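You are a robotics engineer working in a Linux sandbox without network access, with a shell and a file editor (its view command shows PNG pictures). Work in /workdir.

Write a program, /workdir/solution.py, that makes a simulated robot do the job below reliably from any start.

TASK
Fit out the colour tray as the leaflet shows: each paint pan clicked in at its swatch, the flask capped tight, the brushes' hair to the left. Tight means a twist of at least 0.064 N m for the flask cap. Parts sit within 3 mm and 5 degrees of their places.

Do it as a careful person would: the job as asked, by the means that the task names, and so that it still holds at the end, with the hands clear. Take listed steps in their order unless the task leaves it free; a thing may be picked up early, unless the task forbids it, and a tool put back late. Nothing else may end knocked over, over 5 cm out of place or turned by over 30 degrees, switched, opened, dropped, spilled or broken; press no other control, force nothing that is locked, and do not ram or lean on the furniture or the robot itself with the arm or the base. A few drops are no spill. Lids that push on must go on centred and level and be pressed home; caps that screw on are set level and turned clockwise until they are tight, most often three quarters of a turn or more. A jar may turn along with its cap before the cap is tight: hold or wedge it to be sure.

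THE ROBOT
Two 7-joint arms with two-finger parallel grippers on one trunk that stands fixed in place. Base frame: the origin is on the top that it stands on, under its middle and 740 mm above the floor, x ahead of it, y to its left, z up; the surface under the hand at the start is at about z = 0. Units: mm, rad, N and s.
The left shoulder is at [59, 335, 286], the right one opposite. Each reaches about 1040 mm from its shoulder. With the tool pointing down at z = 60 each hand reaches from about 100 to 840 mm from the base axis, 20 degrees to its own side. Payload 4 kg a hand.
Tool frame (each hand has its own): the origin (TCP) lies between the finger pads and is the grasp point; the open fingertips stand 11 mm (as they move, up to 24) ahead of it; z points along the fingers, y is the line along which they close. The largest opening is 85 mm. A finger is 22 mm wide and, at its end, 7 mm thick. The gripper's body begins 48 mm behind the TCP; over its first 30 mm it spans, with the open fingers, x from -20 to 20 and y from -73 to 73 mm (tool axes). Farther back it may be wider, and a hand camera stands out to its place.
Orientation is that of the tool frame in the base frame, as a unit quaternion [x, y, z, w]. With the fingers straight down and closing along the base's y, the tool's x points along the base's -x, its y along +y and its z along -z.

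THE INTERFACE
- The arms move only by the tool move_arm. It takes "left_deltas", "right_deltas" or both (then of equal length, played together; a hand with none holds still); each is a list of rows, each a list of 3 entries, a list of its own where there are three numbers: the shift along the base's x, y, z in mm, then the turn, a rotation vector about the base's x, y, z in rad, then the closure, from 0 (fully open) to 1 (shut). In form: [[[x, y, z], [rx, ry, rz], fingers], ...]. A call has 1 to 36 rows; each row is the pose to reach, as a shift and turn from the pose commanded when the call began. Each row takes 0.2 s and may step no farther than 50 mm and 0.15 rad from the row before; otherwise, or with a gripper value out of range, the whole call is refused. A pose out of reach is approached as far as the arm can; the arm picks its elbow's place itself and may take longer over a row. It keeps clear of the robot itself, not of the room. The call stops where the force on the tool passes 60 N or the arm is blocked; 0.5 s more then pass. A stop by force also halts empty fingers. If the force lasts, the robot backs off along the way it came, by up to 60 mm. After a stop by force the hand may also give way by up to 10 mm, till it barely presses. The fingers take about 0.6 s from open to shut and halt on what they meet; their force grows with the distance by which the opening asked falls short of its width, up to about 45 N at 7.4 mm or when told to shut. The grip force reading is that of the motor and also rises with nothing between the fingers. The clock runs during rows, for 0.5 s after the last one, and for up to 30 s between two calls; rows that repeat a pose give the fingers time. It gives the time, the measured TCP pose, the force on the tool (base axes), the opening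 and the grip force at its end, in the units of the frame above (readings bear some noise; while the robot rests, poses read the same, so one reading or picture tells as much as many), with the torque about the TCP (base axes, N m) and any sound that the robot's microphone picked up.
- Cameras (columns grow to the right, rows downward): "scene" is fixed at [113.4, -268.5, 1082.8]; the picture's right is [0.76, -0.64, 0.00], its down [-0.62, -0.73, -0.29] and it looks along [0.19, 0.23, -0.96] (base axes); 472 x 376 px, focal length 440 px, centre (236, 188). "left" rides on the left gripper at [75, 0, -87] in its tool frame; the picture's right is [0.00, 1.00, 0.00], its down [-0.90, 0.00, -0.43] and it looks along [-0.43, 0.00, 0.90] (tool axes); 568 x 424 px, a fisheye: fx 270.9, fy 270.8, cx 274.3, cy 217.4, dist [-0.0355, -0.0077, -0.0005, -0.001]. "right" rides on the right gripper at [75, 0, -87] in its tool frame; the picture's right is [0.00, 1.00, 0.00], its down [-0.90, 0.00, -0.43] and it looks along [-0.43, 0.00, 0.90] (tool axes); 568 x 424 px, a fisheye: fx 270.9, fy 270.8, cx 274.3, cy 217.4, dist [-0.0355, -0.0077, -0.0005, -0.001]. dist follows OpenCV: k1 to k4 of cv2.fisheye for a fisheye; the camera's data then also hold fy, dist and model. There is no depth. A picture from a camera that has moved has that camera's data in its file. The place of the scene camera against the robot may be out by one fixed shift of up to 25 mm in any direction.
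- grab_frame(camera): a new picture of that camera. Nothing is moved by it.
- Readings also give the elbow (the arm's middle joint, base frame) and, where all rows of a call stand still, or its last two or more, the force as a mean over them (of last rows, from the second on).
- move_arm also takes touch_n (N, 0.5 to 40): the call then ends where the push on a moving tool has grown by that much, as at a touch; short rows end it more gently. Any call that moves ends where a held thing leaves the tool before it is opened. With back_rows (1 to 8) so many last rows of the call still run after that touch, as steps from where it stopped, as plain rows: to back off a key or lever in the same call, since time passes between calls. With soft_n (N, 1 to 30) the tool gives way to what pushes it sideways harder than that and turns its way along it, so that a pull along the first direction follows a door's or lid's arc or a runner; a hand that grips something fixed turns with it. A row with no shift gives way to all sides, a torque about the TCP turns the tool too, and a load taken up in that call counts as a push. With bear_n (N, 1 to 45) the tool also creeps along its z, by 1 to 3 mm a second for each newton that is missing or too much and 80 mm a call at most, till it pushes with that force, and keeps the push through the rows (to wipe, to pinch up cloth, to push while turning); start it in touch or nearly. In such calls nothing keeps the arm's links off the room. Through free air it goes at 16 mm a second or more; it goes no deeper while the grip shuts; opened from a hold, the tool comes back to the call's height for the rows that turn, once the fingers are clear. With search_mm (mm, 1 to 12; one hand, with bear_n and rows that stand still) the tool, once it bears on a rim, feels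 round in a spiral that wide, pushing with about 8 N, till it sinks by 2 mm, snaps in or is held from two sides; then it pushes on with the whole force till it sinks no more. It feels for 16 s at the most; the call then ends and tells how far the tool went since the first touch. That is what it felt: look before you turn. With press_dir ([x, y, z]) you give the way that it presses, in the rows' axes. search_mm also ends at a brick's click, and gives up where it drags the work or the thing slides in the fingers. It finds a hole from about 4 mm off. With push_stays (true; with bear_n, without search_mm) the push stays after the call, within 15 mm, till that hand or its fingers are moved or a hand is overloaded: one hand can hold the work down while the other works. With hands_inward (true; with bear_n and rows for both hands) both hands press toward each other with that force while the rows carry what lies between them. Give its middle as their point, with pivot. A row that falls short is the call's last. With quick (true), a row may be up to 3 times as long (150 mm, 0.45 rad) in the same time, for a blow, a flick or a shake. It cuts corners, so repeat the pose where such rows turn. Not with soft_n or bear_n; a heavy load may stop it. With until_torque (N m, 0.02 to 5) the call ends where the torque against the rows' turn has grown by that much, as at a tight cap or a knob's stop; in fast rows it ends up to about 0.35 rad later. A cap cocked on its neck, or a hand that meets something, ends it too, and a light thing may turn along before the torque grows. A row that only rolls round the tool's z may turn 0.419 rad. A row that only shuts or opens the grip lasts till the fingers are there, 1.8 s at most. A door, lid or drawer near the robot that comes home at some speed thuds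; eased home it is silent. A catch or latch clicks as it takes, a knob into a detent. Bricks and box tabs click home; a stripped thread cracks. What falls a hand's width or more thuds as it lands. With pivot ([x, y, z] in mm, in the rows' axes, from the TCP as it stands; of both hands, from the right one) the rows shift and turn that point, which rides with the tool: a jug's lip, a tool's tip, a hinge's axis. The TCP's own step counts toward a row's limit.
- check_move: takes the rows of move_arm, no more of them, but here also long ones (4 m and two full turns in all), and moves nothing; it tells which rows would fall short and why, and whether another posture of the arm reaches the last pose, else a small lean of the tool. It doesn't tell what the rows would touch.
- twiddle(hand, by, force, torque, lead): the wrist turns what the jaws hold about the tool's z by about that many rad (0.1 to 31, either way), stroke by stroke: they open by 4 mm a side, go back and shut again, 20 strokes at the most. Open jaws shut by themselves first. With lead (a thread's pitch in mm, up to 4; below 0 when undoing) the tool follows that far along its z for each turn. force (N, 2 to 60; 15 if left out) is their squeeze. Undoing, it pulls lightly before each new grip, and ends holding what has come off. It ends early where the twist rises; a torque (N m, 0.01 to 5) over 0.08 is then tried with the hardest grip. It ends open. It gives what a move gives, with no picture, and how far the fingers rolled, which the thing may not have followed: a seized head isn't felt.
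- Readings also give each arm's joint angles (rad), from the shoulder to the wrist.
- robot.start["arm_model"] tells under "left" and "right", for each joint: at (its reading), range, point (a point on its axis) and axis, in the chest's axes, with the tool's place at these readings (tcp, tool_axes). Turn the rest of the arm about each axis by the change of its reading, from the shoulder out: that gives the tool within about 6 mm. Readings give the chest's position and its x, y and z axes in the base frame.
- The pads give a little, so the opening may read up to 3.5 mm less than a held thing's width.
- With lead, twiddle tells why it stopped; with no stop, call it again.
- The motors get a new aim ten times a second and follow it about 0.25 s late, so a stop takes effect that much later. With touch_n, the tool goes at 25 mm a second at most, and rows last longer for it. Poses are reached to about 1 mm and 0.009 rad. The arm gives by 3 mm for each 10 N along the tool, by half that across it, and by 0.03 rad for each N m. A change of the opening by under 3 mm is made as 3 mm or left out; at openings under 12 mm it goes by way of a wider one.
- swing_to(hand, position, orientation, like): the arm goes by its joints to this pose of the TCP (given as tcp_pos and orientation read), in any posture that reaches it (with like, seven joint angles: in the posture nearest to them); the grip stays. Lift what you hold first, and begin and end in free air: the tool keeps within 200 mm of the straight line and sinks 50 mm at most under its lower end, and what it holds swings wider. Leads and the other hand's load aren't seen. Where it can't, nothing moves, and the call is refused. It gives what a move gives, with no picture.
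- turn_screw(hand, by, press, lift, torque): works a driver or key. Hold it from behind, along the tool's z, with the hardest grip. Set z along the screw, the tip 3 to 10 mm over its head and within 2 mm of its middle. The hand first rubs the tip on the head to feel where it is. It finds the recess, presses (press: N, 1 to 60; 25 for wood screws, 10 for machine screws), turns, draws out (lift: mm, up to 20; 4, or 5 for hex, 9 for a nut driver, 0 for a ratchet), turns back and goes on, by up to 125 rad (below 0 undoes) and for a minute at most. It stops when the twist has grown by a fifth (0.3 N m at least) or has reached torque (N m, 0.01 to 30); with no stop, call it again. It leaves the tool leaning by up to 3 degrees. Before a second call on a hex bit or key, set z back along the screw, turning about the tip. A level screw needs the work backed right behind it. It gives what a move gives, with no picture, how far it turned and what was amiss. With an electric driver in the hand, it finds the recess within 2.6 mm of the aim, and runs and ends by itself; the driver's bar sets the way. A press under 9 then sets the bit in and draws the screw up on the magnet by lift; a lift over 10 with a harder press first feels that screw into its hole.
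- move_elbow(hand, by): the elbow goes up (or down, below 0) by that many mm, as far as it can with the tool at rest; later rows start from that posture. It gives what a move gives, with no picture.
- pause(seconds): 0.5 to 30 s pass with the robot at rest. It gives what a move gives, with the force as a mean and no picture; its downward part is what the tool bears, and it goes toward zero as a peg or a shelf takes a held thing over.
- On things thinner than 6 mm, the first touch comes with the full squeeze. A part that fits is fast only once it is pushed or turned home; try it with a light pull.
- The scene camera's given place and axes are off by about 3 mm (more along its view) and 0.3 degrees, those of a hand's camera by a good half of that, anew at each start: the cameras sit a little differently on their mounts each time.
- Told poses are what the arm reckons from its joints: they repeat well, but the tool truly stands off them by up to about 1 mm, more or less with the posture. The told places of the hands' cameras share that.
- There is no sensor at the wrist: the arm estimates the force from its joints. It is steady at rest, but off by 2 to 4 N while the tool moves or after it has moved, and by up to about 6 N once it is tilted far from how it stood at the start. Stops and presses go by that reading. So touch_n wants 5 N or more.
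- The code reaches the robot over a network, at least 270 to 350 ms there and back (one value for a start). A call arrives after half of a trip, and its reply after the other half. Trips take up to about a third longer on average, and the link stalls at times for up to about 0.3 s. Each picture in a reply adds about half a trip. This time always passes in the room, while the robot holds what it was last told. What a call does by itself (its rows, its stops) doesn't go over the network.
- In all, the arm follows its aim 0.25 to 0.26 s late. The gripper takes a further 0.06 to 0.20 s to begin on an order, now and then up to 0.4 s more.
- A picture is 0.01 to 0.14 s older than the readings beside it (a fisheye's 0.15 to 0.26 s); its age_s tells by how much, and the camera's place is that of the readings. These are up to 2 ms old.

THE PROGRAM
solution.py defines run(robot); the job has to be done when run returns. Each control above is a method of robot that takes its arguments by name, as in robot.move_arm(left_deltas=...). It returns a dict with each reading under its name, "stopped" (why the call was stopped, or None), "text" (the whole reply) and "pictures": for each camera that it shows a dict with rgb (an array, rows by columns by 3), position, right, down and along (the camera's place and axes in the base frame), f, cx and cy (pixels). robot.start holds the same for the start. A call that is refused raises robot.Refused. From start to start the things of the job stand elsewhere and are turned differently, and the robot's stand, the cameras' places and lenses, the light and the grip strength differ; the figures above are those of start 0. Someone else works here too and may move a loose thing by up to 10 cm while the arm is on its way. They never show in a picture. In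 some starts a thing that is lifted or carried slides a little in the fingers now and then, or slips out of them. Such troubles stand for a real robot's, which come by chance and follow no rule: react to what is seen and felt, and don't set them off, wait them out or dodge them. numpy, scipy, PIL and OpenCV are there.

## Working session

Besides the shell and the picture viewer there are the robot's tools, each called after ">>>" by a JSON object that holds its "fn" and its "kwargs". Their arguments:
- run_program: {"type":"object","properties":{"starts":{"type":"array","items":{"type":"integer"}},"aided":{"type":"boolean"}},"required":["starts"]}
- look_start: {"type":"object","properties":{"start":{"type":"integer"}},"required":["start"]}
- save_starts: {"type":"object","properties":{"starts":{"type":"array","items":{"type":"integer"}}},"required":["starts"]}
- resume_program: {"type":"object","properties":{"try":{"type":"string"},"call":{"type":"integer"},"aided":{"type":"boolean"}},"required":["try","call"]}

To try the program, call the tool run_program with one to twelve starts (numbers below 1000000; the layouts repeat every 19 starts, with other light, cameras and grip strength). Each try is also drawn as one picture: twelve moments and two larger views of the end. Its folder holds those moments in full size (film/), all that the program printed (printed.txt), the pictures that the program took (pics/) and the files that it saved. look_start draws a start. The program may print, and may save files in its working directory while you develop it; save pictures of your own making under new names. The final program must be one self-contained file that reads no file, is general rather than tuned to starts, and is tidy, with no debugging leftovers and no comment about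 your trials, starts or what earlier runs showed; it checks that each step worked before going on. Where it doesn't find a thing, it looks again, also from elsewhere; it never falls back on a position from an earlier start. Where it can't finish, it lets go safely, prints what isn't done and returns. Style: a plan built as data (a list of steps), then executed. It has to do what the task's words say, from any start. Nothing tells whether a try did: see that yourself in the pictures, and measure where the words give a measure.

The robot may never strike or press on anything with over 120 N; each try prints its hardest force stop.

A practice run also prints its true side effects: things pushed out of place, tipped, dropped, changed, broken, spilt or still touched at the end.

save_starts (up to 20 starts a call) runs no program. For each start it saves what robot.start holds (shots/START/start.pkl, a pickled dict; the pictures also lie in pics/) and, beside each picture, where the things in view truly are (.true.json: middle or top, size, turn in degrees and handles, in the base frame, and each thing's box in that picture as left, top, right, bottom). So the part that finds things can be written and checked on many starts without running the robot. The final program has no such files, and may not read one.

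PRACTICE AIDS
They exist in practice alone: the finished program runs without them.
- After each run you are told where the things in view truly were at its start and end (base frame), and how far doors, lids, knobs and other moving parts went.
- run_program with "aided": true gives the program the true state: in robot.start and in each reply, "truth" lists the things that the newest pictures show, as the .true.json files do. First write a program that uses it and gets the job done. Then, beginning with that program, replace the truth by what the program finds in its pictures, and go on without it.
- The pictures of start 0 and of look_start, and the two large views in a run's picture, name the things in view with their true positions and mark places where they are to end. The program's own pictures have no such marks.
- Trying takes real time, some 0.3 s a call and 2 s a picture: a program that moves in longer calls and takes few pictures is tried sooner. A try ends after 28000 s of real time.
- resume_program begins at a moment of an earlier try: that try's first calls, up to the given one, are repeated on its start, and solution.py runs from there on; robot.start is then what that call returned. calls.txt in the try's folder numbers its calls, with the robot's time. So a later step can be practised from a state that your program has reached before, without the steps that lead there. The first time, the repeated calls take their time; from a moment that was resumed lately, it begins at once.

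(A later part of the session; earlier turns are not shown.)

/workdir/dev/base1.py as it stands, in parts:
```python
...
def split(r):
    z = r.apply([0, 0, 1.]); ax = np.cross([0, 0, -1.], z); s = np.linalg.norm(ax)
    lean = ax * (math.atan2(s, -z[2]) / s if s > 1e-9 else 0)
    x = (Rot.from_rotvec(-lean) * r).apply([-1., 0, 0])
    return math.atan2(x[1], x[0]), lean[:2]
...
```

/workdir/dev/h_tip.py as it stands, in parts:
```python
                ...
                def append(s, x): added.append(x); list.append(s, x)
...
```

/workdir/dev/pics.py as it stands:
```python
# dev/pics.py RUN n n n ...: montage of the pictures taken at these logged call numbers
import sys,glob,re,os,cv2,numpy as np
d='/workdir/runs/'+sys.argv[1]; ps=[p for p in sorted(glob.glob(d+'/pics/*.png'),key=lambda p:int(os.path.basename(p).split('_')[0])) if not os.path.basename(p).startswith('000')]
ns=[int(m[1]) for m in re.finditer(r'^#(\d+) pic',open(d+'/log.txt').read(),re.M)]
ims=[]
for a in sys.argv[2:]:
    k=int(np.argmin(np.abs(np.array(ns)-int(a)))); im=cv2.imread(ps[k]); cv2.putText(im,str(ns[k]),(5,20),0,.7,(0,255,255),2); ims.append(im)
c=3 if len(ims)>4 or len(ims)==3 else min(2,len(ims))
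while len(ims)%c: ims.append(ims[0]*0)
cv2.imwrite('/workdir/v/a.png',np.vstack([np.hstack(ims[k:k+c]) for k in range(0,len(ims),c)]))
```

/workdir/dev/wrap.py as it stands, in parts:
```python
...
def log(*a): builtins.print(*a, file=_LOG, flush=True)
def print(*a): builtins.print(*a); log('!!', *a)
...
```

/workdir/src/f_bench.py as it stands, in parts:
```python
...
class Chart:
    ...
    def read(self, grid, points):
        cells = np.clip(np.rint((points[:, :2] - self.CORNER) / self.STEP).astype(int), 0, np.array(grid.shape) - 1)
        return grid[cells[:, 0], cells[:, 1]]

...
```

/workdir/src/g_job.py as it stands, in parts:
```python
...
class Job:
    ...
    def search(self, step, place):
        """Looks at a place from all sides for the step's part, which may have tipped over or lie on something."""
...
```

View /workdir/runs/028_start2016/film.png

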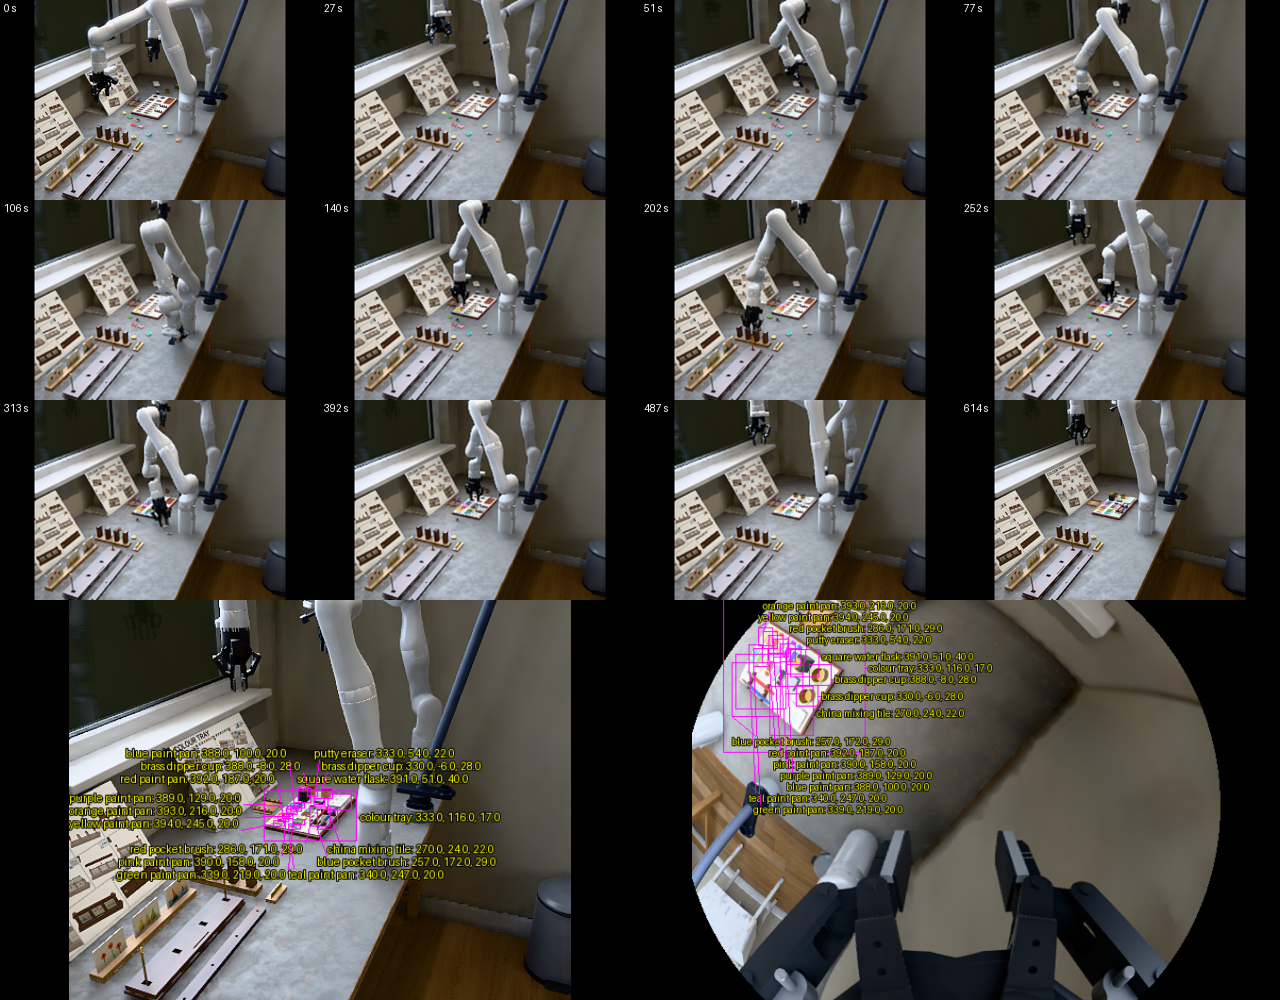

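>>> {"fn": "run_program", "kwargs": {"starts": [2019,2015,2027,2029,2023,2024]}}

```text
start 2019: the program ran to its end; ended at 706 s after 358 calls; force stops 0; side effects: none; picture: runs/029_start2019/film.png
truly, at the start (base frame, mm): colour tray middle [238.0, -30.0, 17.0], turned -90.0 degrees; square water flask middle [12.0, -111.0, 26.0], turned -174.0 degrees; brass dipper cup middle [411.0, -358.0, 14.0], turned 147.0 degrees; brass dipper cup middle [150.0, -458.0, 14.0], turned 155.0 degrees; putty eraser middle [199.0, -253.0, 8.0], turned 41.0 degrees; china mixing tile middle [296.0, -339.0, 8.0], turned 92.0 degrees; red pocket brush middle [411.0, -61.0, 16.0], turned -93.0 degrees; blue pocket brush middle [374.0, -59.0, 16.0], turned -93.0 degrees; yellow paint pan middle [346.0, 208.0, 6.0], turned -105.0 degrees; orange paint pan middle [-11.0, 280.0, 6.0], turned 132.0 degrees; red paint pan middle [400.0, 106.0, 6.0], turned 160.0 degrees; pink paint pan middle [96.0, 177.0, 6.0], turned -120.0 degrees; purple paint pan middle [485.0, 292.0, 6.0], turned 60.0 degrees; blue paint pan middle [156.0, 178.0, 6.0], turned -100.0 degrees; teal paint pan middle [217.0, 229.0, 6.0], turned 23.0 degrees; green paint pan middle [241.0, 286.0, 6.0], turned 147.0 degrees
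truly, at the end (base frame, mm): colour tray middle [234.0, -33.0, 17.0], turned -89.0 degrees; square water flask middle [296.0, -93.0, 40.0], turned 89.0 degrees; brass dipper cup middle [297.0, -153.0, 28.0], turned -144.0 degrees; brass dipper cup middle [239.0, -154.0, 28.0], turned -90.0 degrees; putty eraser middle [237.0, -94.0, 22.0], turned 91.0 degrees; china mixing tile middle [176.0, -128.0, 22.0], turned 92.0 degrees; red pocket brush middle [183.0, 20.0, 29.0], turned -89.0 degrees; blue pocket brush middle [155.0, 19.0, 29.0], turned -89.0 degrees; yellow paint pan middle [286.0, 101.0, 20.0], turned -89.0 degrees; orange paint pan middle [287.0, 72.0, 20.0], turned -88.0 degrees; red paint pan middle [288.0, 43.0, 20.0], turned 90.0 degrees; pink paint pan middle [288.0, 14.0, 20.0], turned 92.0 degrees; purple paint pan middle [289.0, -15.0, 20.0], turned 92.0 degrees; blue paint pan middle [290.0, -44.0, 20.0], turned -89.0 degrees; teal paint pan middle [232.0, 99.0, 20.0], turned -89.0 degrees; green paint pan middle [233.0, 70.0, 20.0], turned 91.0 degrees
black pan: it is not where it was seen

start 2015: the program ran to its end; ended at 1801 s after 999 calls; force stops 0; side effects: none; picture: runs/029_start2015/film.png
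truly, at the start (base frame, mm): colour tray middle [338.0, 20.0, 17.0], turned -90.0 degrees; square water flask middle [158.0, -53.0, 26.0], turned 171.0 degrees; brass dipper cup middle [218.0, -209.0, 14.0], turned -76.0 degrees; brass dipper cup middle [482.0, -149.0, 14.0], turned 74.0 degrees; putty eraser middle [379.0, -199.0, 8.0], turned -62.0 degrees; china mixing tile middle [488.0, -239.0, 8.0], turned -91.0 degrees; red pocket brush middle [508.0, 7.0, 16.0], turned -90.0 degrees; blue pocket brush middle [471.0, 7.0, 16.0], turned -90.0 degrees; yellow paint pan middle [490.0, 141.0, 6.0], turned -99.0 degrees; orange paint pan middle [22.0, 256.0, 6.0], turned 12.0 degrees; red paint pan middle [502.0, 209.0, 6.0], turned -68.0 degrees; pink paint pan middle [273.0, 270.0, 6.0], turned -95.0 degrees; purple paint pan middle [412.0, 416.0, 6.0], turned 54.0 degrees; blue paint pan middle [135.0, 170.0, 6.0], turned -124.0 degrees; teal paint pan middle [384.0, 265.0, 6.0], turned 11.0 degrees; green paint pan middle [493.0, 300.0, 6.0], turned -116.0 degrees
truly, at the end (base frame, mm): colour tray middle [330.0, 20.0, 17.0], turned -89.0 degrees; square water flask middle [391.0, -42.0, 40.0], turned 179.0 degrees; brass dipper cup middle [334.0, -102.0, 28.0], turned 133.0 degrees; brass dipper cup middle [392.0, -101.0, 28.0], turned 97.0 degrees; putty eraser middle [333.0, -42.0, 22.0], turned -89.0 degrees; china mixing tile middle [272.0, -75.0, 22.0], turned -89.0 degrees; red pocket brush middle [280.0, 72.0, 29.0], turned -89.0 degrees; blue pocket brush middle [251.0, 72.0, 29.0], turned -89.0 degrees; yellow paint pan middle [384.0, 152.0, 20.0], turned -89.0 degrees; orange paint pan middle [384.0, 123.0, 20.0], turned 90.0 degrees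; red paint pan middle [385.0, 94.0, 20.0], turned -90.0 degrees; pink paint pan middle [385.0, 65.0, 20.0], turned 91.0 degrees; purple paint pan middle [385.0, 36.0, 20.0], turned 91.0 degrees; blue paint pan middle [164.0, 138.0, 6.0], turned -124.0 degrees; teal paint pan middle [330.0, 152.0, 20.0], turned -90.0 degrees; green paint pan middle [330.0, 123.0, 20.0], turned -89.0 degrees
blue pan: it slipped out of the fingers
blue pan: from near, this is another one
blue pan: from near, this is another one
blue pan: from near, this is another one
blue pan: from near, this is another one
blue pan: from near, this is another one
blue pan: from near, this is another one
blue pan: from near, this is another one
blue pan: from near, this is another one
blue pan: from near, this is another one
blue pan: from near, this is another one
blue pan: from near, this is another one
blue pan: from near, this is another one
blue pan: from near, this is another one
blue pan: from near, this is another one
blue pan: from near, this is another one
blue pan: from near, this is another one
blue pan: from near, this is another one
blue pan: from near, this is another one
blue pan: from near, this is another one
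blue pan: from near, this is another one
blue pan: from near, this is another one
blue pan: from near, this is another one
time cap

start 2027: the program ran to its end; ended at 714 s after 382 calls; force stops 0; side effects: none; picture: runs/029_start2027/film.png
truly, at the start (base frame, mm): colour tray middle [320.0, 11.0, 17.0], turned -85.0 degrees; square water flask middle [94.0, -42.0, 26.0], turned -114.0 degrees; brass dipper cup middle [379.0, -359.0, 14.0], turned 116.0 degrees; brass dipper cup middle [391.0, -291.0, 14.0], turned -49.0 degrees; putty eraser middle [285.0, -356.0, 8.0], turned -78.0 degrees; china mixing tile middle [407.0, -209.0, 8.0], turned 178.0 degrees; red pocket brush middle [505.0, 20.0, 16.0], turned -83.0 degrees; blue pocket brush middle [468.0, 16.0, 16.0], turned -83.0 degrees; yellow paint pan middle [370.0, 282.0, 6.0], turned -79.0 degrees; orange paint pan middle [102.0, 264.0, 6.0], turned -79.0 degrees; red paint pan middle [450.0, 238.0, 6.0], turned -107.0 degrees; pink paint pan middle [258.0, 303.0, 6.0], turned -98.0 degrees; purple paint pan middle [559.0, 285.0, 6.0], turned -34.0 degrees; blue paint pan middle [87.0, 143.0, 6.0], turned 157.0 degrees; teal paint pan middle [316.0, 348.0, 6.0], turned -172.0 degrees; green paint pan middle [462.0, 307.0, 6.0], turned -126.0 degrees
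truly, at the end (base frame, mm): colour tray middle [313.0, 15.0, 17.0], turned -86.0 degrees; square water flask middle [376.0, -44.0, 40.0], turned -88.0 degrees; brass dipper cup middle [322.0, -107.0, 28.0], turned 143.0 degrees; brass dipper cup middle [381.0, -103.0, 28.0], turned 0.0 degrees; putty eraser middle [319.0, -47.0, 22.0], turned -87.0 degrees; china mixing tile middle [258.0, -83.0, 22.0], turned -87.0 degrees; red pocket brush middle [259.0, 64.0, 29.0], turned -86.0 degrees; blue pocket brush middle [231.0, 62.0, 29.0], turned -86.0 degrees; yellow paint pan middle [359.0, 150.0, 20.0], turned -86.0 degrees; orange paint pan middle [361.0, 121.0, 20.0], turned -87.0 degrees; red paint pan middle [363.0, 92.0, 20.0], turned -87.0 degrees; pink paint pan middle [365.0, 63.0, 20.0], turned -86.0 degrees; purple paint pan middle [367.0, 34.0, 20.0], turned -86.0 degrees; blue paint pan middle [368.0, 5.0, 20.0], turned 93.0 degrees; teal paint pan middle [305.0, 146.0, 20.0], turned 93.0 degrees; green paint pan middle [307.0, 117.0, 20.0], turned -87.0 degrees
pink pan: it slipped out of the fingers
Not done: pink pan (it lies in its well, but no click was heard)

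start 2029: the program ran to its end; ended at 591 s after 300 calls; force stops 0; side effects: none; picture: runs/029_start2029/film.png
truly, at the start (base frame, mm): colour tray middle [308.0, -96.0, 17.0], turned -93.0 degrees; square water flask middle [307.0, -377.0, 26.0], turned -103.0 degrees; brass dipper cup middle [143.0, -24.0, 14.0], turned -160.0 degrees; brass dipper cup middle [124.0, -267.0, 14.0], turned -179.0 degrees; putty eraser middle [396.0, -360.0, 8.0], turned 109.0 degrees; china mixing tile middle [297.0, -479.0, 8.0], turned 147.0 degrees; red pocket brush middle [506.0, 5.0, 16.0], turned -103.0 degrees; blue pocket brush middle [470.0, 13.0, 16.0], turned -103.0 degrees; yellow paint pan middle [249.0, 206.0, 6.0], turned -58.0 degrees; orange paint pan middle [86.0, 178.0, 6.0], turned -71.0 degrees; red paint pan middle [460.0, 131.0, 6.0], turned -81.0 degrees; pink paint pan middle [377.0, 174.0, 6.0], turned -61.0 degrees; purple paint pan middle [448.0, 316.0, 6.0], turned -81.0 degrees; blue paint pan middle [159.0, 55.0, 6.0], turned 12.0 degrees; teal paint pan middle [232.0, 117.0, 6.0], turned 107.0 degrees; green paint pan middle [466.0, 222.0, 6.0], turned 12.0 degrees
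truly, at the end (base frame, mm): colour tray middle [300.0, -95.0, 17.0], turned -93.0 degrees; square water flask middle [357.0, -160.0, 40.0], turned -94.0 degrees; brass dipper cup middle [354.0, -219.0, 28.0], turned -73.0 degrees; brass dipper cup middle [296.0, -217.0, 28.0], turned 157.0 degrees; putty eraser middle [299.0, -157.0, 22.0], turned -92.0 degrees; china mixing tile middle [236.0, -186.0, 22.0], turned -93.0 degrees; red pocket brush middle [253.0, -39.0, 29.0], turned -93.0 degrees; blue pocket brush middle [224.0, -33.0, 29.0], turned -92.0 degrees; yellow paint pan middle [361.0, 34.0, 20.0], turned -92.0 degrees; orange paint pan middle [360.0, 6.0, 20.0], turned -93.0 degrees; red paint pan middle [358.0, -23.0, 20.0], turned -92.0 degrees; pink paint pan middle [357.0, -52.0, 20.0], turned -93.0 degrees; purple paint pan middle [356.0, -81.0, 20.0], turned -93.0 degrees; blue paint pan middle [355.0, -110.0, 20.0], turned 88.0 degrees; teal paint pan middle [307.0, 37.0, 20.0], turned 87.0 degrees; green paint pan middle [306.0, 8.0, 20.0], turned -93.0 degrees

start 2023: the program ran to its end; ended at 758 s after 369 calls; force stops 0; side effects: none; picture: runs/029_start2023/film.png
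truly, at the start (base frame, mm): colour tray middle [340.0, -95.0, 17.0], turned 89.0 degrees; square water flask middle [270.0, -363.0, 26.0], turned -39.0 degrees; brass dipper cup middle [379.0, -337.0, 14.0], turned -96.0 degrees; brass dipper cup middle [457.0, -430.0, 14.0], turned -49.0 degrees; putty eraser middle [176.0, -128.0, 8.0], turned 68.0 degrees; china mixing tile middle [194.0, -478.0, 8.0], turned 159.0 degrees; red pocket brush middle [515.0, -105.0, 16.0], turned -93.0 degrees; blue pocket brush middle [478.0, -103.0, 16.0], turned -93.0 degrees; yellow paint pan middle [492.0, 132.0, 6.0], turned -58.0 degrees; orange paint pan middle [42.0, 99.0, 6.0], turned -46.0 degrees; red paint pan middle [506.0, 68.0, 6.0], turned -69.0 degrees; pink paint pan middle [323.0, 205.0, 6.0], turned -118.0 degrees; purple paint pan middle [465.0, 247.0, 6.0], turned 152.0 degrees; blue paint pan middle [99.0, 34.0, 6.0], turned -26.0 degrees; teal paint pan middle [363.0, 163.0, 6.0], turned 85.0 degrees; green paint pan middle [548.0, 164.0, 6.0], turned -74.0 degrees
truly, at the end (base frame, mm): colour tray middle [332.0, -89.0, 17.0], turned 89.0 degrees; square water flask middle [273.0, -26.0, 40.0], turned -3.0 degrees; brass dipper cup middle [274.0, 34.0, 28.0], turned -29.0 degrees; brass dipper cup middle [332.0, 33.0, 28.0], turned 16.0 degrees; putty eraser middle [331.0, -26.0, 22.0], turned 89.0 degrees; china mixing tile middle [394.0, 4.0, 22.0], turned 89.0 degrees; red pocket brush middle [381.0, -144.0, 29.0], turned 89.0 degrees; blue pocket brush middle [410.0, -145.0, 29.0], turned 89.0 degrees; yellow paint pan middle [274.0, -220.0, 20.0], turned -91.0 degrees; orange paint pan middle [275.0, -191.0, 20.0], turned 89.0 degrees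; red paint pan middle [276.0, -162.0, 20.0], turned -91.0 degrees; pink paint pan middle [276.0, -133.0, 20.0], turned -91.0 degrees; purple paint pan middle [277.0, -104.0, 20.0], turned 89.0 degrees; blue paint pan middle [277.0, -75.0, 20.0], turned -91.0 degrees; teal paint pan middle [328.0, -221.0, 20.0], turned 89.0 degrees; green paint pan middle [329.0, -192.0, 20.0], turned -91.0 degrees
orange pan: it slipped out of the fingers
purple pan: it slipped out of the fingers

start 2024: the program ran to its end; ended at 658 s after 321 calls; force stops 0; side effects: none; picture: runs/029_start2024/film.png
truly, at the start (base frame, mm): colour tray middle [331.0, -150.0, 17.0], turned -92.0 degrees; square water flask middle [93.0, -142.0, 26.0], turned -162.0 degrees; brass dipper cup middle [490.0, -345.0, 14.0], turned 55.0 degrees; brass dipper cup middle [196.0, -432.0, 14.0], turned -60.0 degrees; putty eraser middle [341.0, -448.0, 8.0], turned 22.0 degrees; china mixing tile middle [533.0, -457.0, 8.0], turned -47.0 degrees; red pocket brush middle [510.0, -119.0, 16.0], turned -91.0 degrees; blue pocket brush middle [473.0, -118.0, 16.0], turned -91.0 degrees; yellow paint pan middle [260.0, 41.0, 6.0], turned -103.0 degrees; orange paint pan middle [190.0, 214.0, 6.0], turned 167.0 degrees; red paint pan middle [506.0, -12.0, 6.0], turned -116.0 degrees; pink paint pan middle [335.0, 142.0, 6.0], turned 78.0 degrees; purple paint pan middle [520.0, 92.0, 6.0], turned -88.0 degrees; blue paint pan middle [97.0, 16.0, 6.0], turned 157.0 degrees; teal paint pan middle [240.0, 177.0, 6.0], turned -31.0 degrees; green paint pan middle [449.0, 159.0, 6.0], turned -98.0 degrees
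truly, at the end (base frame, mm): colour tray middle [325.0, -158.0, 17.0], turned -93.0 degrees; square water flask middle [382.0, -223.0, 40.0], turned -95.0 degrees; brass dipper cup middle [321.0, -279.0, 28.0], turned 52.0 degrees; brass dipper cup middle [379.0, -283.0, 28.0], turned 161.0 degrees; putty eraser middle [323.0, -219.0, 22.0], turned 87.0 degrees; china mixing tile middle [261.0, -249.0, 22.0], turned 87.0 degrees; red pocket brush middle [279.0, -102.0, 29.0], turned -93.0 degrees; blue pocket brush middle [250.0, -101.0, 29.0], turned -93.0 degrees; yellow paint pan middle [388.0, -29.0, 20.0], turned -94.0 degrees; orange paint pan middle [386.0, -58.0, 20.0], turned 88.0 degrees; red paint pan middle [384.0, -87.0, 20.0], turned -93.0 degrees; pink paint pan middle [383.0, -116.0, 20.0], turned -93.0 degrees; purple paint pan middle [381.0, -145.0, 20.0], turned -93.0 degrees; blue paint pan middle [380.0, -174.0, 20.0], turned 87.0 degrees; teal paint pan middle [334.0, -26.0, 20.0], turned -94.0 degrees; green paint pan middle [332.0, -55.0, 20.0], turned -93.0 degrees
```

```bash
cd /workdir; python dev/sum.py 029 | cut -c1-1500; awk '/== blue pan/{f=1} f' runs/029_start2015/log.txt | grep -v "check\|vias" | head -48 | cut -c1-330
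```

```text
029_start2015 ['[]'] survey 56s | yellow 24s l 1.2 | orange 58s l>-36 l S 0.8 | red 19s l S 4.0 | pink 28s r S 4.5 | purple 22s l 1.1 | blue 670s r STOP#119 the held thing left the tool  q [66 39   !#119 it slipped out of the fingers! look F look F look F- look F- look F r !#207 from near, this is another one! look F r !#232 from near, this is another one! look F look F r !#275 from near, this is another one! look F l>-8 !#297 from near, this is another one! look F l>-16 !#317 from near, this is another one! look F look F l>-23 !#353 from near, this is another one! look F r !#375 from near, this is another one! UNTW look F r>0 !#404 from near, this is another one! look F l>-30 !#426 from near, this is another one! look F look F r>-8 !#463 from near, this is another one! look F r>0 !#489 from near, this is another one! look F | teal 26s l S 4.1 | green 18s l S 4.6 | buff 26s r 1.5 | umber 20s l 0.6 | grey 28s r 1.2 | black 20s r S 4.2 | eraser 23s r S 0.1 | mixing tile 17s r -0.1 | back cup 15s r 0.2 | front cup 26s l 0.0 | flask 34s l S -0.1 | flask cap 100s l>-16 l S T0.300 1.1 | red brush 16s l -0.5 | blue brush 16s l -0.6 | blue 529s r !#688 from near, this is another one! look F r !#715 from near, this is another one! look F look F r !#757 from near, this is another one! look F look F r !#797 from near, this is another one! look F l>-8 !#819 from near, this is another one! look F l>-16 !#838 from near, this is another one! look F look F l>-23 !#873 from near, this is anot
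029_start2019 ['[]'] survey 57s | yellow 27s l 1.3 | orange 42s l>-30 l 1.4 | red 18s l 1.2 | pink 29s r S 5.3 | purple 29s l S 5.2 | blue 27s r 1.1 | teal 19s r 1.2 | green 21s r S 4.1 | buff 18s r S 3.6 | umber 20s r 0.9 | grey 41s r>-16 r S 4.8 | black 46s r !#192 it is not where it was seen! look F r 1.0 | eraser 33s r>-16 r 0.0 | mixing tile 35s r S -0.2 | back cup 16s r 0.2 | front cup 37s r>-23 r -0.1 | flask 55s r>-42 r -0.2 | flask cap 83s r>-23 r T0.340 3.1 | red brush 16s r -0.6 | blue brush 28s l -0.4 | cpu 54
029_start2023 ['[]'] survey 54s | yellow 32s l S 3.5 | orange 86s l>0 l STOP#69 the held thing left the tool  q [ 65  30 !#69 it slipped out of the fingers! look F r 1.0 | red 26s r S 3.6 | pink 18s r 1.2 | purple 71s l STOP#132 the held thing left the tool  q [ 25  35 !#132 it slipped out of the fingers! look F l S 3.5 | blue 34s l>-36 l 1.3 | teal 24s l S 4.1 | green 25s l S 4.3 | buff 26s l S 4.8 | umber 27s l S 3.8 | grey 19s l S 4.1 | black 21s l S 4.4 | eraser 39s l S 0.0 | mixing tile 41s r>-16 r -0.1 | back cup 18s r -0.5 | front cup 20s r -0.2 | flask 34s r>-8 r 0.1 | flask cap 83s l T0.450 3.4 | red brush 20s l -0.3 | blue brush 30s r -0.8 | cpu 56
029_start2024 ['[]'] survey 58s | yellow 25s l 1.3 | orange 41s r S 0.7 | red 20s r 0.7 | pink 39s r S 3.5 | purple 16s r 1.0 | blue 41s r>-30 r 1.1 | teal 17s r -0.2 | green 19s r S 4.4 | buff 27s r S 3.9 | umber 17s r -0.3 | grey 19s r S 4.3 | black 16s r 0.6 | eraser 35s r S -0.7 | mixing tile 54s r>0 l 0.1 | back cup 44s l>-30 r 0.6 | front cup 15s r -0.6 | flask 24s l 0.2 | flask cap 84s l>-23 l T0.240 3.0 | red brush 16s l -0.7 | blue brush 22s l -1.1 | cpu 44
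029_start2027 ['[]'] survey 51s | yellow 24s l 1.0 | orange 35s l>-36 l S 4.2 | red 16s l 1.3 | pink 129s r STOP#91 the held thing left the tool  q [  70    !#91 it slipped out of the fingers! look F r>0 look F r S FAIL#146:3.1 | purple 28s l 1.4 | blue 23s r 0.9 | teal 25s l 1.2 | green 16s l -0.2 | buff 25s l S 3.4 | umber 17s l 1.0 | grey 36s l>-36 l 1.4 | black 21s l S 4.9 | eraser 42s r>-8 r -0.3 | mixing tile 18s r -0.3 | back cup 15s r 0.3 | front cup 34s r S -5.9 | flask 41s r>-8 r -0.1 | flask cap 73s l T0.250 3.1 | red brush 15s l -1.0 | blue brush 21s l -0.6 !#382 pink pan (it lies in its well, but no click was heard)! #382 heard) | cpu 50
029_start2029 ['[]'] survey 57s | yellow 31s r 1.6 | orange 35s r>-16 r S 4.6 | red 15s r 0.0 | pink 18s r S 4.1 | purple 28s l 1.3 | blue 19s l 1.5 | teal 20s l 1.3 | green 18s l -0.1 | buff 23s l S 3.7 | umber 18s l 1.4 | grey 21s l 1.1 | black 18s l 1.2 | eraser 26s r 0.1 | mixing tile 30s r S -0.4 | back cup 39s r>-30 r -0.3 | front cup 18s r -0.6 | flask 17s r 0.2 | flask cap 83s r>-23 r T0.280 3.4 | red brush 16s r -0.6 | blue brush 32s r S -1.2 | cpu 38
== blue pan cpu 23
#111 213.3 l 14  [459.4 330.5 480.6] [-227.8   -0.3] w 41.3 F [-0.1 -1.3  0.1] Mz -0.04   q [ 31  16  48  59 -12 109  59]
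   take [136.  169.6   0. ] 57.1 (19, 30) q0.87 4 right w 30 lean 0 direct
#113 219.3 r 24  [136.5 170.3 110.2] [-122.8   -0.2] w 44.1 F [ 0.6  0.5 -0.9] Mz -0.09   q [ 87  38  10  90  -8  52 -17]
#114 220.9 r 4  [135.7 169.4  51.2] [-122.9    0.2] w 44.1 F [ 0.2 -0.6  1.3] Mz -0.03   q [ 86  43   8  93  -9  43 -16]
#115 pic right 
   sight ('[137.3 169.1   0. ] 54.9', 'share 0.96', array([-40., -38.,  12.]))
#116 223.0 r 2 {'touch_n': 12} [137.3 169.2  30.5] [-125.2   -0.1] w 44.1 F [-1.   0.3  1.9] Mz -0.03   q [ 86  45   8  94 -10  41 -17]
#117 224.4 r 1  [137.3 169.   31. ] [-125.2   -0.1] w 30.4 F [-1.4  0.   1. ] Mz -0.05   q [ 86  45   8  94 -10  41 -17]
#119 227.1 r 16  [278.4 107.9  76.7] [-107.    0.] w 21.1 F [-1.5  0.5  0.3] Mz -0.07 stopped in row 8 (right hand): the held thing left the tool  q [66 39  4 95 -4 44 13]
!! blue pan: it slipped out of the fingers
#120 228.1 r 1  [278.8 107.3 110. ] [-107.     0.1] w 21.1 F [ 1.2  1.2 -0.4] Mz 0.0   q [66 36  4 94 -3 49 12]
#122 230.0 r 3  [258.2  43.  167.6] [-107.     3.9] w 84.6 F [-0.1  1.9  0.2] Mz -0.04   q [ 64  22   3 107  -3  46  14]
#123 pic right 
#125 232.5 r 3  [307.9  77.7 189.4] [-106.9  -10.8] w 84.6 F [-0.6 -0.6  0.3] Mz 0.09   q [63 36  5 78  0 75 14]
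#126 pic right 
#128 235.0 r 4  [198.3  86.3 178.9] [-107.1   -4.6] w 84.6 F [0.3 1.3 0.1] Mz -0.07   q [74 28  4 94 -1 62  2]
#129 pic right 
#131 237.7 r 4  [209.9  12.  153.3] [-106.7   19.1] w 84.6 F [-0.1 -0.4  0.2] Mz -0.16   q [ 62  11  -1 131 -10  18  18]
#132 pic right 
#134 240.1 r 4  [319.3  -1.6 159. ] [-106.8   12.7] w 84.6 F [-0.6  1.1  0.4] Mz -0.12   q [ 47  18   0 116  -9  33  33]
#135 pic right 
   tray True share 0.98 seen 0.84 dz 0.0
   things teal pa 384,265 q98/5; green p 494,301 q92/4; buff pa 205,187 q93/8; umber p 442,258 q77/4; grey pa 188,224 q91/10; black p 324,242 q88/7; eraser 380,-199 q110/5; mixing  488,-239 q103/4; back cu 219,-208 q108/7; front c 482,-150 q107/6; flask 159,-53 q94/6; flask c 108,-222 q111/5; red bru 506,6 q99/8; blue br 472,5 q
   fallen 5 views at [278.4 107.9  56.7] ('[167.1 137.7   1. ] 52.9', (19, 30), 11, '0.79', 'tilt 0')
#137 250.6 r 3  [257.9  42.4 168.2] [-106.8    3.9] w 84.6 F [1.5 1.2 0.2] Mz -0.02   q [ 64  21   4 107  -3  46  14]
#138 pic right 
#140 253.0 r 3  [309.2  77.5 189. ] [-106.9  -11.3] w 84.6 F [-0.1  1.1 -0.3] Mz 0.07   q [63 36  5 78  0 76 15]
#141 pic right 
#143 255.4 r 4  [197.9  86.5 178.9] [-107.    -4.4] w 84.6 F [2.  2.  0.8] Mz 0.0   q [73 28  3 94 -1 61  2]
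#144 pic right 
#146 258.1 r 4  [210.1  11.1 153.1] [-106.9   19.2] w 84.6 F [-0.5  0.5 -0.9] Mz -0.2   q [ 61  11  -2 131  -9  17  18]
#147 pic right 
#149 260.5 r 4  [318.9  -0.8 159.2] [-106.8   12.4] w 84.6 F [-0.5  0.3 -0.4] Mz -0.05   q [ 48  18   1 116 -10  34  33]
#150 pic right 
   tray True share 0.98 seen 0.85 dz -0.2
   things teal pa 384,265 q98/5; green p 494,301 q92/4; buff pa 205,187 q97/13; umber p 442,258 q77/4; grey pa 188,224 q92/15; black p 324,242 q88/7; eraser 380,-199 q110/5; mixing  488,-239 q103/4; back cu 482,-150 q109/8; front c 219,-208 q108/8; flask 159,-53 q94/8; flask c 108,-222 q112/6; red bru 506,6 q103/13; blue br 472,
   fallen 5 views at [278.4 107.9  56.7] ('[167.1 137.7   1. ] 52.9', (19, 30), 11, '0.78', 'tilt 0')
#152 271.9 r 4  [428.8  42.2 168. ] [-106.8    3.9] w 84.6 F [0.  0.5 1. ] Mz -0.02   q [46 33  4 86 -5 56 32]
#153 pic right 
#155 274.4 r 3  [479.2  77.5 188.7] [-106.9  -11.2] w 84.6 F [-0.5 -0.2  0.1] Mz -0.02   q [49 51  7 48  0 89 28]
#156 pic right 
#158 276.8 r 4  [367.9  86.7 179.7] [-106.9   -4.2] w 84.6 F [0.1 1.1 0.1] Mz -0.07   q [58 37  6 78 -2 68 21]
#159 pic right 
#161 279.0 r 2  [383.7  33.7 161.2] [-106.7   11.4] w 84.6 F [ 1.   1.4 -0.2] Mz -0.02   q [ 47  26   4 102 -11  41  37]
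#162 280.3 r 2  [379.6  11.2 153.5] [-107.2   19.3] w 84.6 F [-0.2  1.3  0. ] Mz -0.21   q [ 37  22  -2 114 -19  28  48]
#163 pic right 
#165 282.7 r 4  [489.3  -1.7 159. ] [-107.1   12.1] w 84.6 F [-0.6 -0.3 -0.5] Mz -0.14   q [ 34  33   2  91 -12  47  48]
```

```bash
cd /workdir && awk '/== pink pan/{f=1} /== purple/{f=0} f' runs/029_start2027/log.txt | grep -v "check\|vias" | cut -c1-210
```

```text
== pink pan cpu 17
#84 130.7 l 13  [459.6 330.5 479.9] [-227.4    0. ] w 41.1 F [ 0.4  1.1 -1.9] Mz -0.05   q [ 15  13  23  59  -5 108  52]
   take [257.8 301.9   0. ] 84.0 (19, 30) q0.89 4 right w 30 lean 0 direct
#86 136.6 r 24  [257.6 302.   51.5] [-95.9  -0.2] w 42.8 F [-0.4  1.8  0. ] Mz 0.03   q [ 68  63 -10  49   9  68   6]
#87 pic right 
   sight ('[258.3 303.2   0. ] 82.6', 'share 0.99', array([ 37., -18.,  22.]))
#88 138.8 r 2 {'touch_n': 12} [258.8 303.4  30.8] [-97.5  -0.2] w 42.8 F [-1.2 -1.1  0.6] Mz 0.08   q [69 64 -9 50  9 66  5]
#89 140.6 r 1  [258.7 303.3  30.9] [-97.5  -0.2] w 29.9 F [-1.2 -1.2  0.5] Mz 0.1   q [69 64 -9 50  9 66  5]
#91 146.5 r 24  [370.7  61.1  70. ] [-265.1    0.1] w 21.9 F [-0.4  1.7  0.1] Mz -0.06 stopped in row 24 (right hand): the held thing left the tool  q [  70   43   30   94  -27   48 -113]
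!! pink pan: it slipped out of the fingers
#92 147.5 r 1  [370.5  60.7 110.1] [-265.    0.] w 21.9 F [-0.7 -0.2 -1. ] Mz -0.03   q [  71   40   32   92  -24   53 -115]
#94 150.2 r 7  [318.  105.4 167.9] [-220.2    4.1] w 85.2 F [ 0.2 -0.9  0.2] Mz -0.07   q [ 76  35  23  85 -10  61 -91]
#95 pic right 
#97 152.4 r 3  [373.5 163.5 169.5] [-220.2    2.6] w 85.2 F [-0.7  0.8  0.5] Mz -0.09   q [ 69  44  22  66 -13  71 -89]
#98 pic right 
#100 155.5 r 7  [264.1 113.7 156.3] [-174.9   15.3] w 85.2 F [-1.1 -0.4  1.8] Mz -0.01   q [ 86  30  17  99   7  45 -70]
#101 pic right 
#103 158.0 r 4  [269.5   0.1 154.6] [-175.    17.1] w 85.2 F [-1.2 -1.1  1.5] Mz 0.09   q [ 86  19  22 120  14  34 -72]
#104 pic right 
#106 160.1 r 2  [282.8   7.8 165.5] [-188.     8.4] w 85.2 F [-0.1 -0.8  0.8] Mz 0.06   q [ 77  21  19 110   1  46 -67]
#107 161.5 r 3  [316.5  36.5 180.9] [-207.1   -4.5] w 85.2 F [ 0.5 -1.2  1.1] Mz 0.14   q [ 65  27  20  97 -15  59 -66]
#108 162.9 r 3  [356.1  64.2 192.6] [-220.   -12.8] w 85.2 F [-0.3  1.  -0.3] Mz 0.13   q [ 57  31  20  88 -25  66 -68]
#109 pic right 
   tray True share 0.94 seen 0.97 dz -0.6
   things purple  558,284 q92/5; blue pa 86,142 q95/4; teal pa 316,346 q100/6; green p 461,306 q94/9; buff pa 339,215 q103/11; umber p 407,348 q90/6; grey pa 234,367 q89/5; black p 494,128 q95/10; eraser 286,-3
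   fallen 5 views at [370.8  61.1  50. ] ('[390.4  55.2  19. ] 116.5', (19, 30), 11, '0.70', 'tilt 0')
   take [390.4  55.2  19. ] 116.5 (25, 36) q0.93R 4 right w 36 lean 0 staged
#111 173.2 r 7  [390.5  54.5  70.8] [-243.6   -0.1] w 49.1 F [-1.5 -0.6  2. ] Mz 0.16   q [ 65  43  27  92 -24  49 -92]
#112 175.0 r 2 {'touch_n': 12} [390.   55.8  44.6] [-243.6   -0.1] w 49.1 F [-0.2  0.2  2. ] Mz 0.09   q [ 65  46  26  93 -26  46 -91]
#113 176.9 r 1  [390.2  55.7  44.4] [-243.6   -0.1] w 30.4 F [-0.3  0.4  2.2] Mz 0.09   q [ 65  46  26  93 -26  46 -91]
#115 181.7 r 14  [158.9  60.2  45.3] [-210.1    0.2] w 30.4 F [-2.   1.7  1. ] Mz 0.23   q [ 88  36  18 114 -20  31 -86]
#116 183.6 r 1 {'touch_n': 6} [159.3  60.8  25.1] [-210.1    0.2] w 30.4 F [ 1.  -0.8 -0.2] Mz 0.1 stopped in row 1 (right hand): touch  q [ 87  39  16 115 -21  28 -85]
#117 185.2 r 2  [159.7  60.4  60.1] [-210.1    0.2] w 41.1 F [ 0.5  2.1 -0.3] Mz -0.12   q [ 89  34  19 114 -19  33 -87]
#119 188.4 r 10  [142.  126.6 168.2] [-255.    4.] w 85.2 F [ 0.8 -1.6  0.2] Mz 0.07   q [ 103   34   36   92  -19   64 -137]
#120 pic right 
#122 191.4 r 7  [151.3 153.8 173.2] [-209.8   -0.5] w 85.2 F [-1.8 -0.6  1.4] Mz 0.15   q [ 93  32  22  89 -14  60 -96]
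#123 pic right 
#125 196.7 r 18  [127.1  30.  188.9] [-75.1 -11.1] w 85.2 F [-1.6 -1.  -1.3] Mz 0.12   q [ 77  23  -7 101   7  65  16]
#126 pic right 
#128 198.7 r 2  [129.5 -22.5 169.2] [-75.1   4.9] w 85.2 F [ 0.  -1.1  0.4] Mz 0.07   q [ 66  10  -9 125   0  40  29]
#129 200.1 r 2  [117.1 -48.7 158.4] [-75.1  12.7] w 85.2 F [ 0.2 -0.3 -1.2] Mz 0.03   q [ 59   4 -11 136 -12  28  44]
#130 pic right 
#132 202.5 r 4  [227.9 -38.5 153.2] [-74.8  19.2] w 85.2 F [-1.   1.9  0.1] Mz 0.04   q [ 22  13 -26 130 -21  28  76]
#133 pic right 
   tray True share 0.97 seen 0.69 dz -0.9
   things pink pa 159,59 q100/5; purple  558,284 q93/6; blue pa 86,142 q106/9; teal pa 316,346 q100/7; green p 461,306 q94/10; buff pa 339,215 q104/15; umber p 407,348 q90/6; grey pa 234,367 q89/6; black p 494,
   fallen 5 views at [160.  60.   0.] ('[160.9  59.2   1. ] 148.2', (19, 30), 11, '0.85', 'tilt 0')
   take [159.4  59.8   0. ] 150.3 (19, 30) q1.00 5 right w 30 lean 0 direct
#135 213.2 r 3  [262.5 -18.  146. ] [-98.6  15.7] w 43.5 F [-0.3  0.6 -1. ] Mz -0.01   q [ 47  14  -3 127 -16  24  44]
#136 214.6 r 3  [275.7  -9.6 138. ] [-122.5   12.3] w 43.5 F [-0.4  1.   0.3] Mz 0.03   q [ 66  17  13 124 -11  26  13]
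#137 217.2 r 9  [191.4  35.1 114. ] [-194.1    2.7] w 43.5 F [-0.6 -0.4 -1. ] Mz 0.2   q [ 97  28  35 114 -20  42 -65]
#138 219.2 r 6  [159.8  59.4  53. ] [-209.5   -0.4] w 43.5 F [-0.8  1.7 -0.2] Mz -0.06   q [ 97  37  31 114 -33  36 -72]
#139 pic right 
   sight ('[159.6  59.2   0. ] 150.6', 'share 0.54', array([ 0.,  1., 25.]))
#140 221.3 r 2 {'touch_n': 12} [159.1  60.1  29.7] [-209.5    0. ] w 43.5 F [0.7 1.7 0.5] Mz 0.2   q [ 96  40  29 115 -35  33 -71]
#141 223.2 r 1  [159.2  60.   30.1] [-209.5    0. ] w 30.4 F [0.9 1.6 0.6] Mz 0.2   q [ 96  40  29 115 -35  33 -71]
#143 227.0 r 13  [369.3  61.7  69. ] [-265.1    0.2] w 30.4 F [-0.9 -0.7  1.2] Mz 0.19   q [  79   48   47   95  -41   55 -102]
#144 pic right 
   tray True share 0.91 seen 0.52 dz 0.2
   held [ 0.7  0.  30.1] -> [ 0.7  0.  30.1] part at [369.5  60.9  38.9] -85.1 tray [318.3  12.7   0. ] -85.4
#145 229.6 r 2 {'touch_n': 8} [369.8  62.9  48.4] [-265.5    0.3] w 29.9 F [1.4 0.5 2.7] Mz 0.19 stopped in row 2 (right hand): touch  q [  79   50   46   95  -43   53 -101]
#146 237.5 r 3 {'bear_n': 20, 'search_mm': 3.5} [367.1  58.9  47.2] [-264.9   -0.4] w 29.9 F [0.8 0.6 1.1] Mz 0.15 stopped in row 3 (right hand): it sank and bears again, or is held from two sides ['the right t
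   seat False above 3.1
#147 238.5 r 1  [366.7  58.6  62.2] [-264.9   -0.4] w 29.9 F [-2.2  0.6 -0.2] Mz -0.01   q [  79   48   46   97  -42   52 -101]
#149 240.4 r 4  [370.3  63.2  69.2] [-265.4    0. ] w 29.9 F [ 0.6 -0.1  0.4] Mz 0.04   q [  79   48   46   94  -41   55 -102]
#150 pic right 
   tray True share 0.91 seen 0.53 dz -0.2
   held [ 0.7  0.  30.1] -> [ 0.7  0.  30.1] part at [370.4  62.5  39.1] -85.4 tray [316.5  10.4   0. ] -85.3
#151 243.1 r 2 {'touch_n': 8} [367.5  60.2  46.9] [-265.4    0. ] w 29.9 F [-0.2 -1.8  1.5] Mz 0.15 stopped in row 2 (right hand): touch  q [  78   50   44   96  -43   52 -101]
#152 244.8 r 1 {'touch_n': 18} [368.   60.6  43.2] [-265.2   -0.3] w 30.8 F [0.  1.  1.9] Mz 0.18 stopped in row 1 (right hand): touch  q [  77   50   44   96  -43   51 -100]
#153 246.3 r 2  [366.6  60.8  78.6] [-265.2    0.1] w 41.7 F [-0.2 -0.4  2. ] Mz -0.14   q [  79   47   46   95  -39   55 -103]
#154 247.8 r 1  [366.6  60.6  78.1] [-265.2    0.2] w 12.4 F [ 0.  -0.3  2. ] Mz -0.14   q [  79   47   46   95  -39   55 -103]
#155 250.4 r 1 {'touch_n': 20} [368.   60.1  53.3] [-265.2   -0.1] w 12.4 F [ 0.3 -0.6  0.7] Mz 0.12 stopped in row 1 (right hand): touch  q [  77   49   44   95  -41   52 -102]
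#156 251.4 r 1  [366.5  60.9  73.5] [-265.2   -0.1] w 12.4 F [-2.4  1.2  0.2] Mz 0.0   q [  78   47   45   95  -40   55 -103]
#157 252.4 r 1  [366.8  60.8  73.1] [-265.2   -0.1] w 12.4 F [-2.4  1.2  0.3] Mz 0.01   q [  78   47   45   95  -40   55 -103]
#158 255.0 r 1 {'touch_n': 32} [367.9  60.6  53.5] [-265.4   -0.1] w 12.4 F [-0.7 -2.7  2.6] Mz 0.12 stopped in row 1 (right hand): touch  q [  77   49   43   95  -41   52 -102]
#159 256.0 r 1  [366.9  60.   72.6] [-265.4   -0.1] w 12.4 F [-1.7 -1.5 -0.1] Mz 0.04   q [  78   47   44   95  -39   54 -103]
```

```bash
cd /workdir && awk '/== blue pan/{f=1} f' runs/029_start2015/log.txt | grep "take\|sight\|fallen\|!!" | head -24 | cut -c1-200; python - <<'E'
import glob,re
for name in ('grey','pink','buff','yellow'):
    out=[]
    for d in sorted(glob.glob('/workdir/runs/0[12]*')):
        try: L=open(d+'/log.txt').read().split('\n')
        except: continue
        on=False
        for l in L:
            if l.startswith('== '): on=l.startswith('== '+name)
            m=re.search(r"sight .*share ([\d.]+)', array\(\[(.*)\]",l)
            if on and m: out.append(m[1]+':'+m[2].replace(' ','').replace('.',''))
    print(name,' '.join(out))
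E
python dev/pics.py 029_start2027 95 120 139 144; cp v/a.png v/b.png; python dev/pics.py 029_start2015 129 207; python -c "
import cv2,numpy as np
cv2.imwrite('v/a.png',np.vstack([cv2.imread('v/b.png'),cv2.imread('v/a.png')]))"
```

```text
   take [136.  169.6   0. ] 57.1 (19, 30) q0.87 4 right w 30 lean 0 direct
   sight ('[137.3 169.1   0. ] 54.9', 'share 0.96', array([-40., -38.,  12.]))
!! blue pan: it slipped out of the fingers
   fallen 5 views at [278.4 107.9  56.7] ('[167.1 137.7   1. ] 52.9', (19, 30), 11, '0.79', 'tilt 0')
   fallen 5 views at [278.4 107.9  56.7] ('[167.1 137.7   1. ] 52.9', (19, 30), 11, '0.78', 'tilt 0')
   fallen 5 views at [448.4 107.9  56.7] None
   fallen 5 views at [363.4 255.1  56.7] None
   fallen 5 views at [193.4 255.1  56.7] ('[165.4 138.7   1. ] 52.9', (19, 30), 11, '0.80', 'tilt 0')
   take [166.6 138.4   0. ] 54.5 (19, 30) q1.01 23 right w 30 lean 0 direct
   sight ('[165.4 138.7   0. ] 55.3', 'share 0.52', array([ 2., -1., 20.]))
!! blue pan: from near, this is another one
   fallen 5 views at [166.2 138.8  32. ] ('[165.4 138.    0.1] 52.9', (19, 30), 11, '0.84', 'tilt 0')
   take [165.4 138.7   0. ] 55.3 (19, 30) q1.00 7 right w 30 lean 0 direct
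   sight ('[165.5 138.5   0. ] 55.4', 'share 0.35', array([ 2., -1., 20.]))
!! blue pan: from near, this is another one
   fallen 5 views at [165.4 138.4  31.7] ('[166.3 137.6   0.1] 52.9', (19, 30), 11, '0.83', 'tilt 0')
   fallen 5 views at [165.4 138.4  31.7] ('[164.6 137.6   0.1] 52.9', (19, 30), 11, '0.83', 'tilt 0')
   take [165.5 138.5   0. ] 55.4 (19, 30) q1.01 12 right w 30 lean 0 direct
   sight ('[165.9 137.9   0. ] 55.9', 'share 0.54', array([-0.,  3., 23.]))
!! blue pan: from near, this is another one
   fallen 5 views at [165.6 137.7  31.9] ('[166.5 138.6   0.1] 52.9', (19, 30), 11, '0.83', 'tilt 0')
   take [165.9 137.9   0. ] 55.9 (19, 30) q1.00 7 left w 19 lean -8 staged
   sight ('[164.7 138.2   0. ] 55.4', 'share 0.52', array([ 5.,  3., 25.]))
!! blue pan: from near, this is another one
grey 0.94:-11,-8,2 0.98:-11,-9,6 0.88:-9,-8,12 1.00:-12,-9,12 0.90:-9,-7,13 1.00:-12,-10,-3 0.78:-9,-7,9 0.94:-11,-8,-3 0.78:-7,-6,1 0.91:-12,-8,13 0.66:-7,-6,-5 0.92:-3,-1,18 0.63:-8,-8,9 1.00:4,2,25 0.61:-8,-7,-3 0.98:-27,-17,14 0.74:-10,-9,15 0.99:-9,-8,16 0.98:-12,-8,9 0.73:-11,-10,7 0.75:2,2,25 1.00:1,1,25 1.00:-12,-9,10 0.78:-9,-8,6 1.00:-11,-9,5 0.77:-9,-7,4 1.00:-12,-9,6 0.95:-9,-8,-5 0.79:-10,-7,12 1.00:-10,-8,-4 0.93:-14,-10,-9 0.89:-10,-8,14 0.67:-9,-7,-1 1.00:-13,-10,10 1.00:-12,-9,8
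pink 0.99:21,-18,26 1.00:41,-17,28 0.98:35,-16,21 0.93:36,-17,25 1.00:40,-18,24 1.00:36,-16,19 0.87:39,-18,25 0.99:40,-18,25 0.93:38,-18,25 0.95:25,-21,25 0.88:42,-18,25 0.95:41,-17,25 0.99:37,-16,23 0.99:37,-15,24 0.99:40,-17,23 0.99:42,-19,25 1.00:40,-18,25 0.99:37,-18,22 0.54:0,1,25 0.88:37,-17,25
buff 0.91:28,22,29 0.95:29,23,29 0.96:29,21,25 0.98:27,21,25 0.96:27,21,25 0.94:30,21,25 0.88:29,22,25 0.91:27,20,19 0.78:15,14,24 0.93:31,22,25 0.82:28,22,25 0.88:30,21,25 0.85:27,20,24 0.91:29,20,25 0.91:29,20,25 0.85:28,20,25 0.96:30,22,22 0.96:30,23,22 0.96:30,21,25
yellow 1.00:50,65,34 0.96:55,70,37 1.00:33,44,25 1.00:33,44,25 1.00:34,43,25 0.90:33,44,25 0.98:33,44,21 0.59:34,43,25 1.00:35,42,25 1.00:4,2,25 1.00:34,43,25 0.99:34,43,25 1.00:35,43,25 0.94:34,43,25 0.94:33,44,25 0.91:34,43,25 0.99:34,43,24 0.98:34,43,25 0.98:33,44,25 0.95:34,43,25 1.00:34,44,25 0.99:34,43,25 1.00:34,44,25 0.98:36,42,25
```

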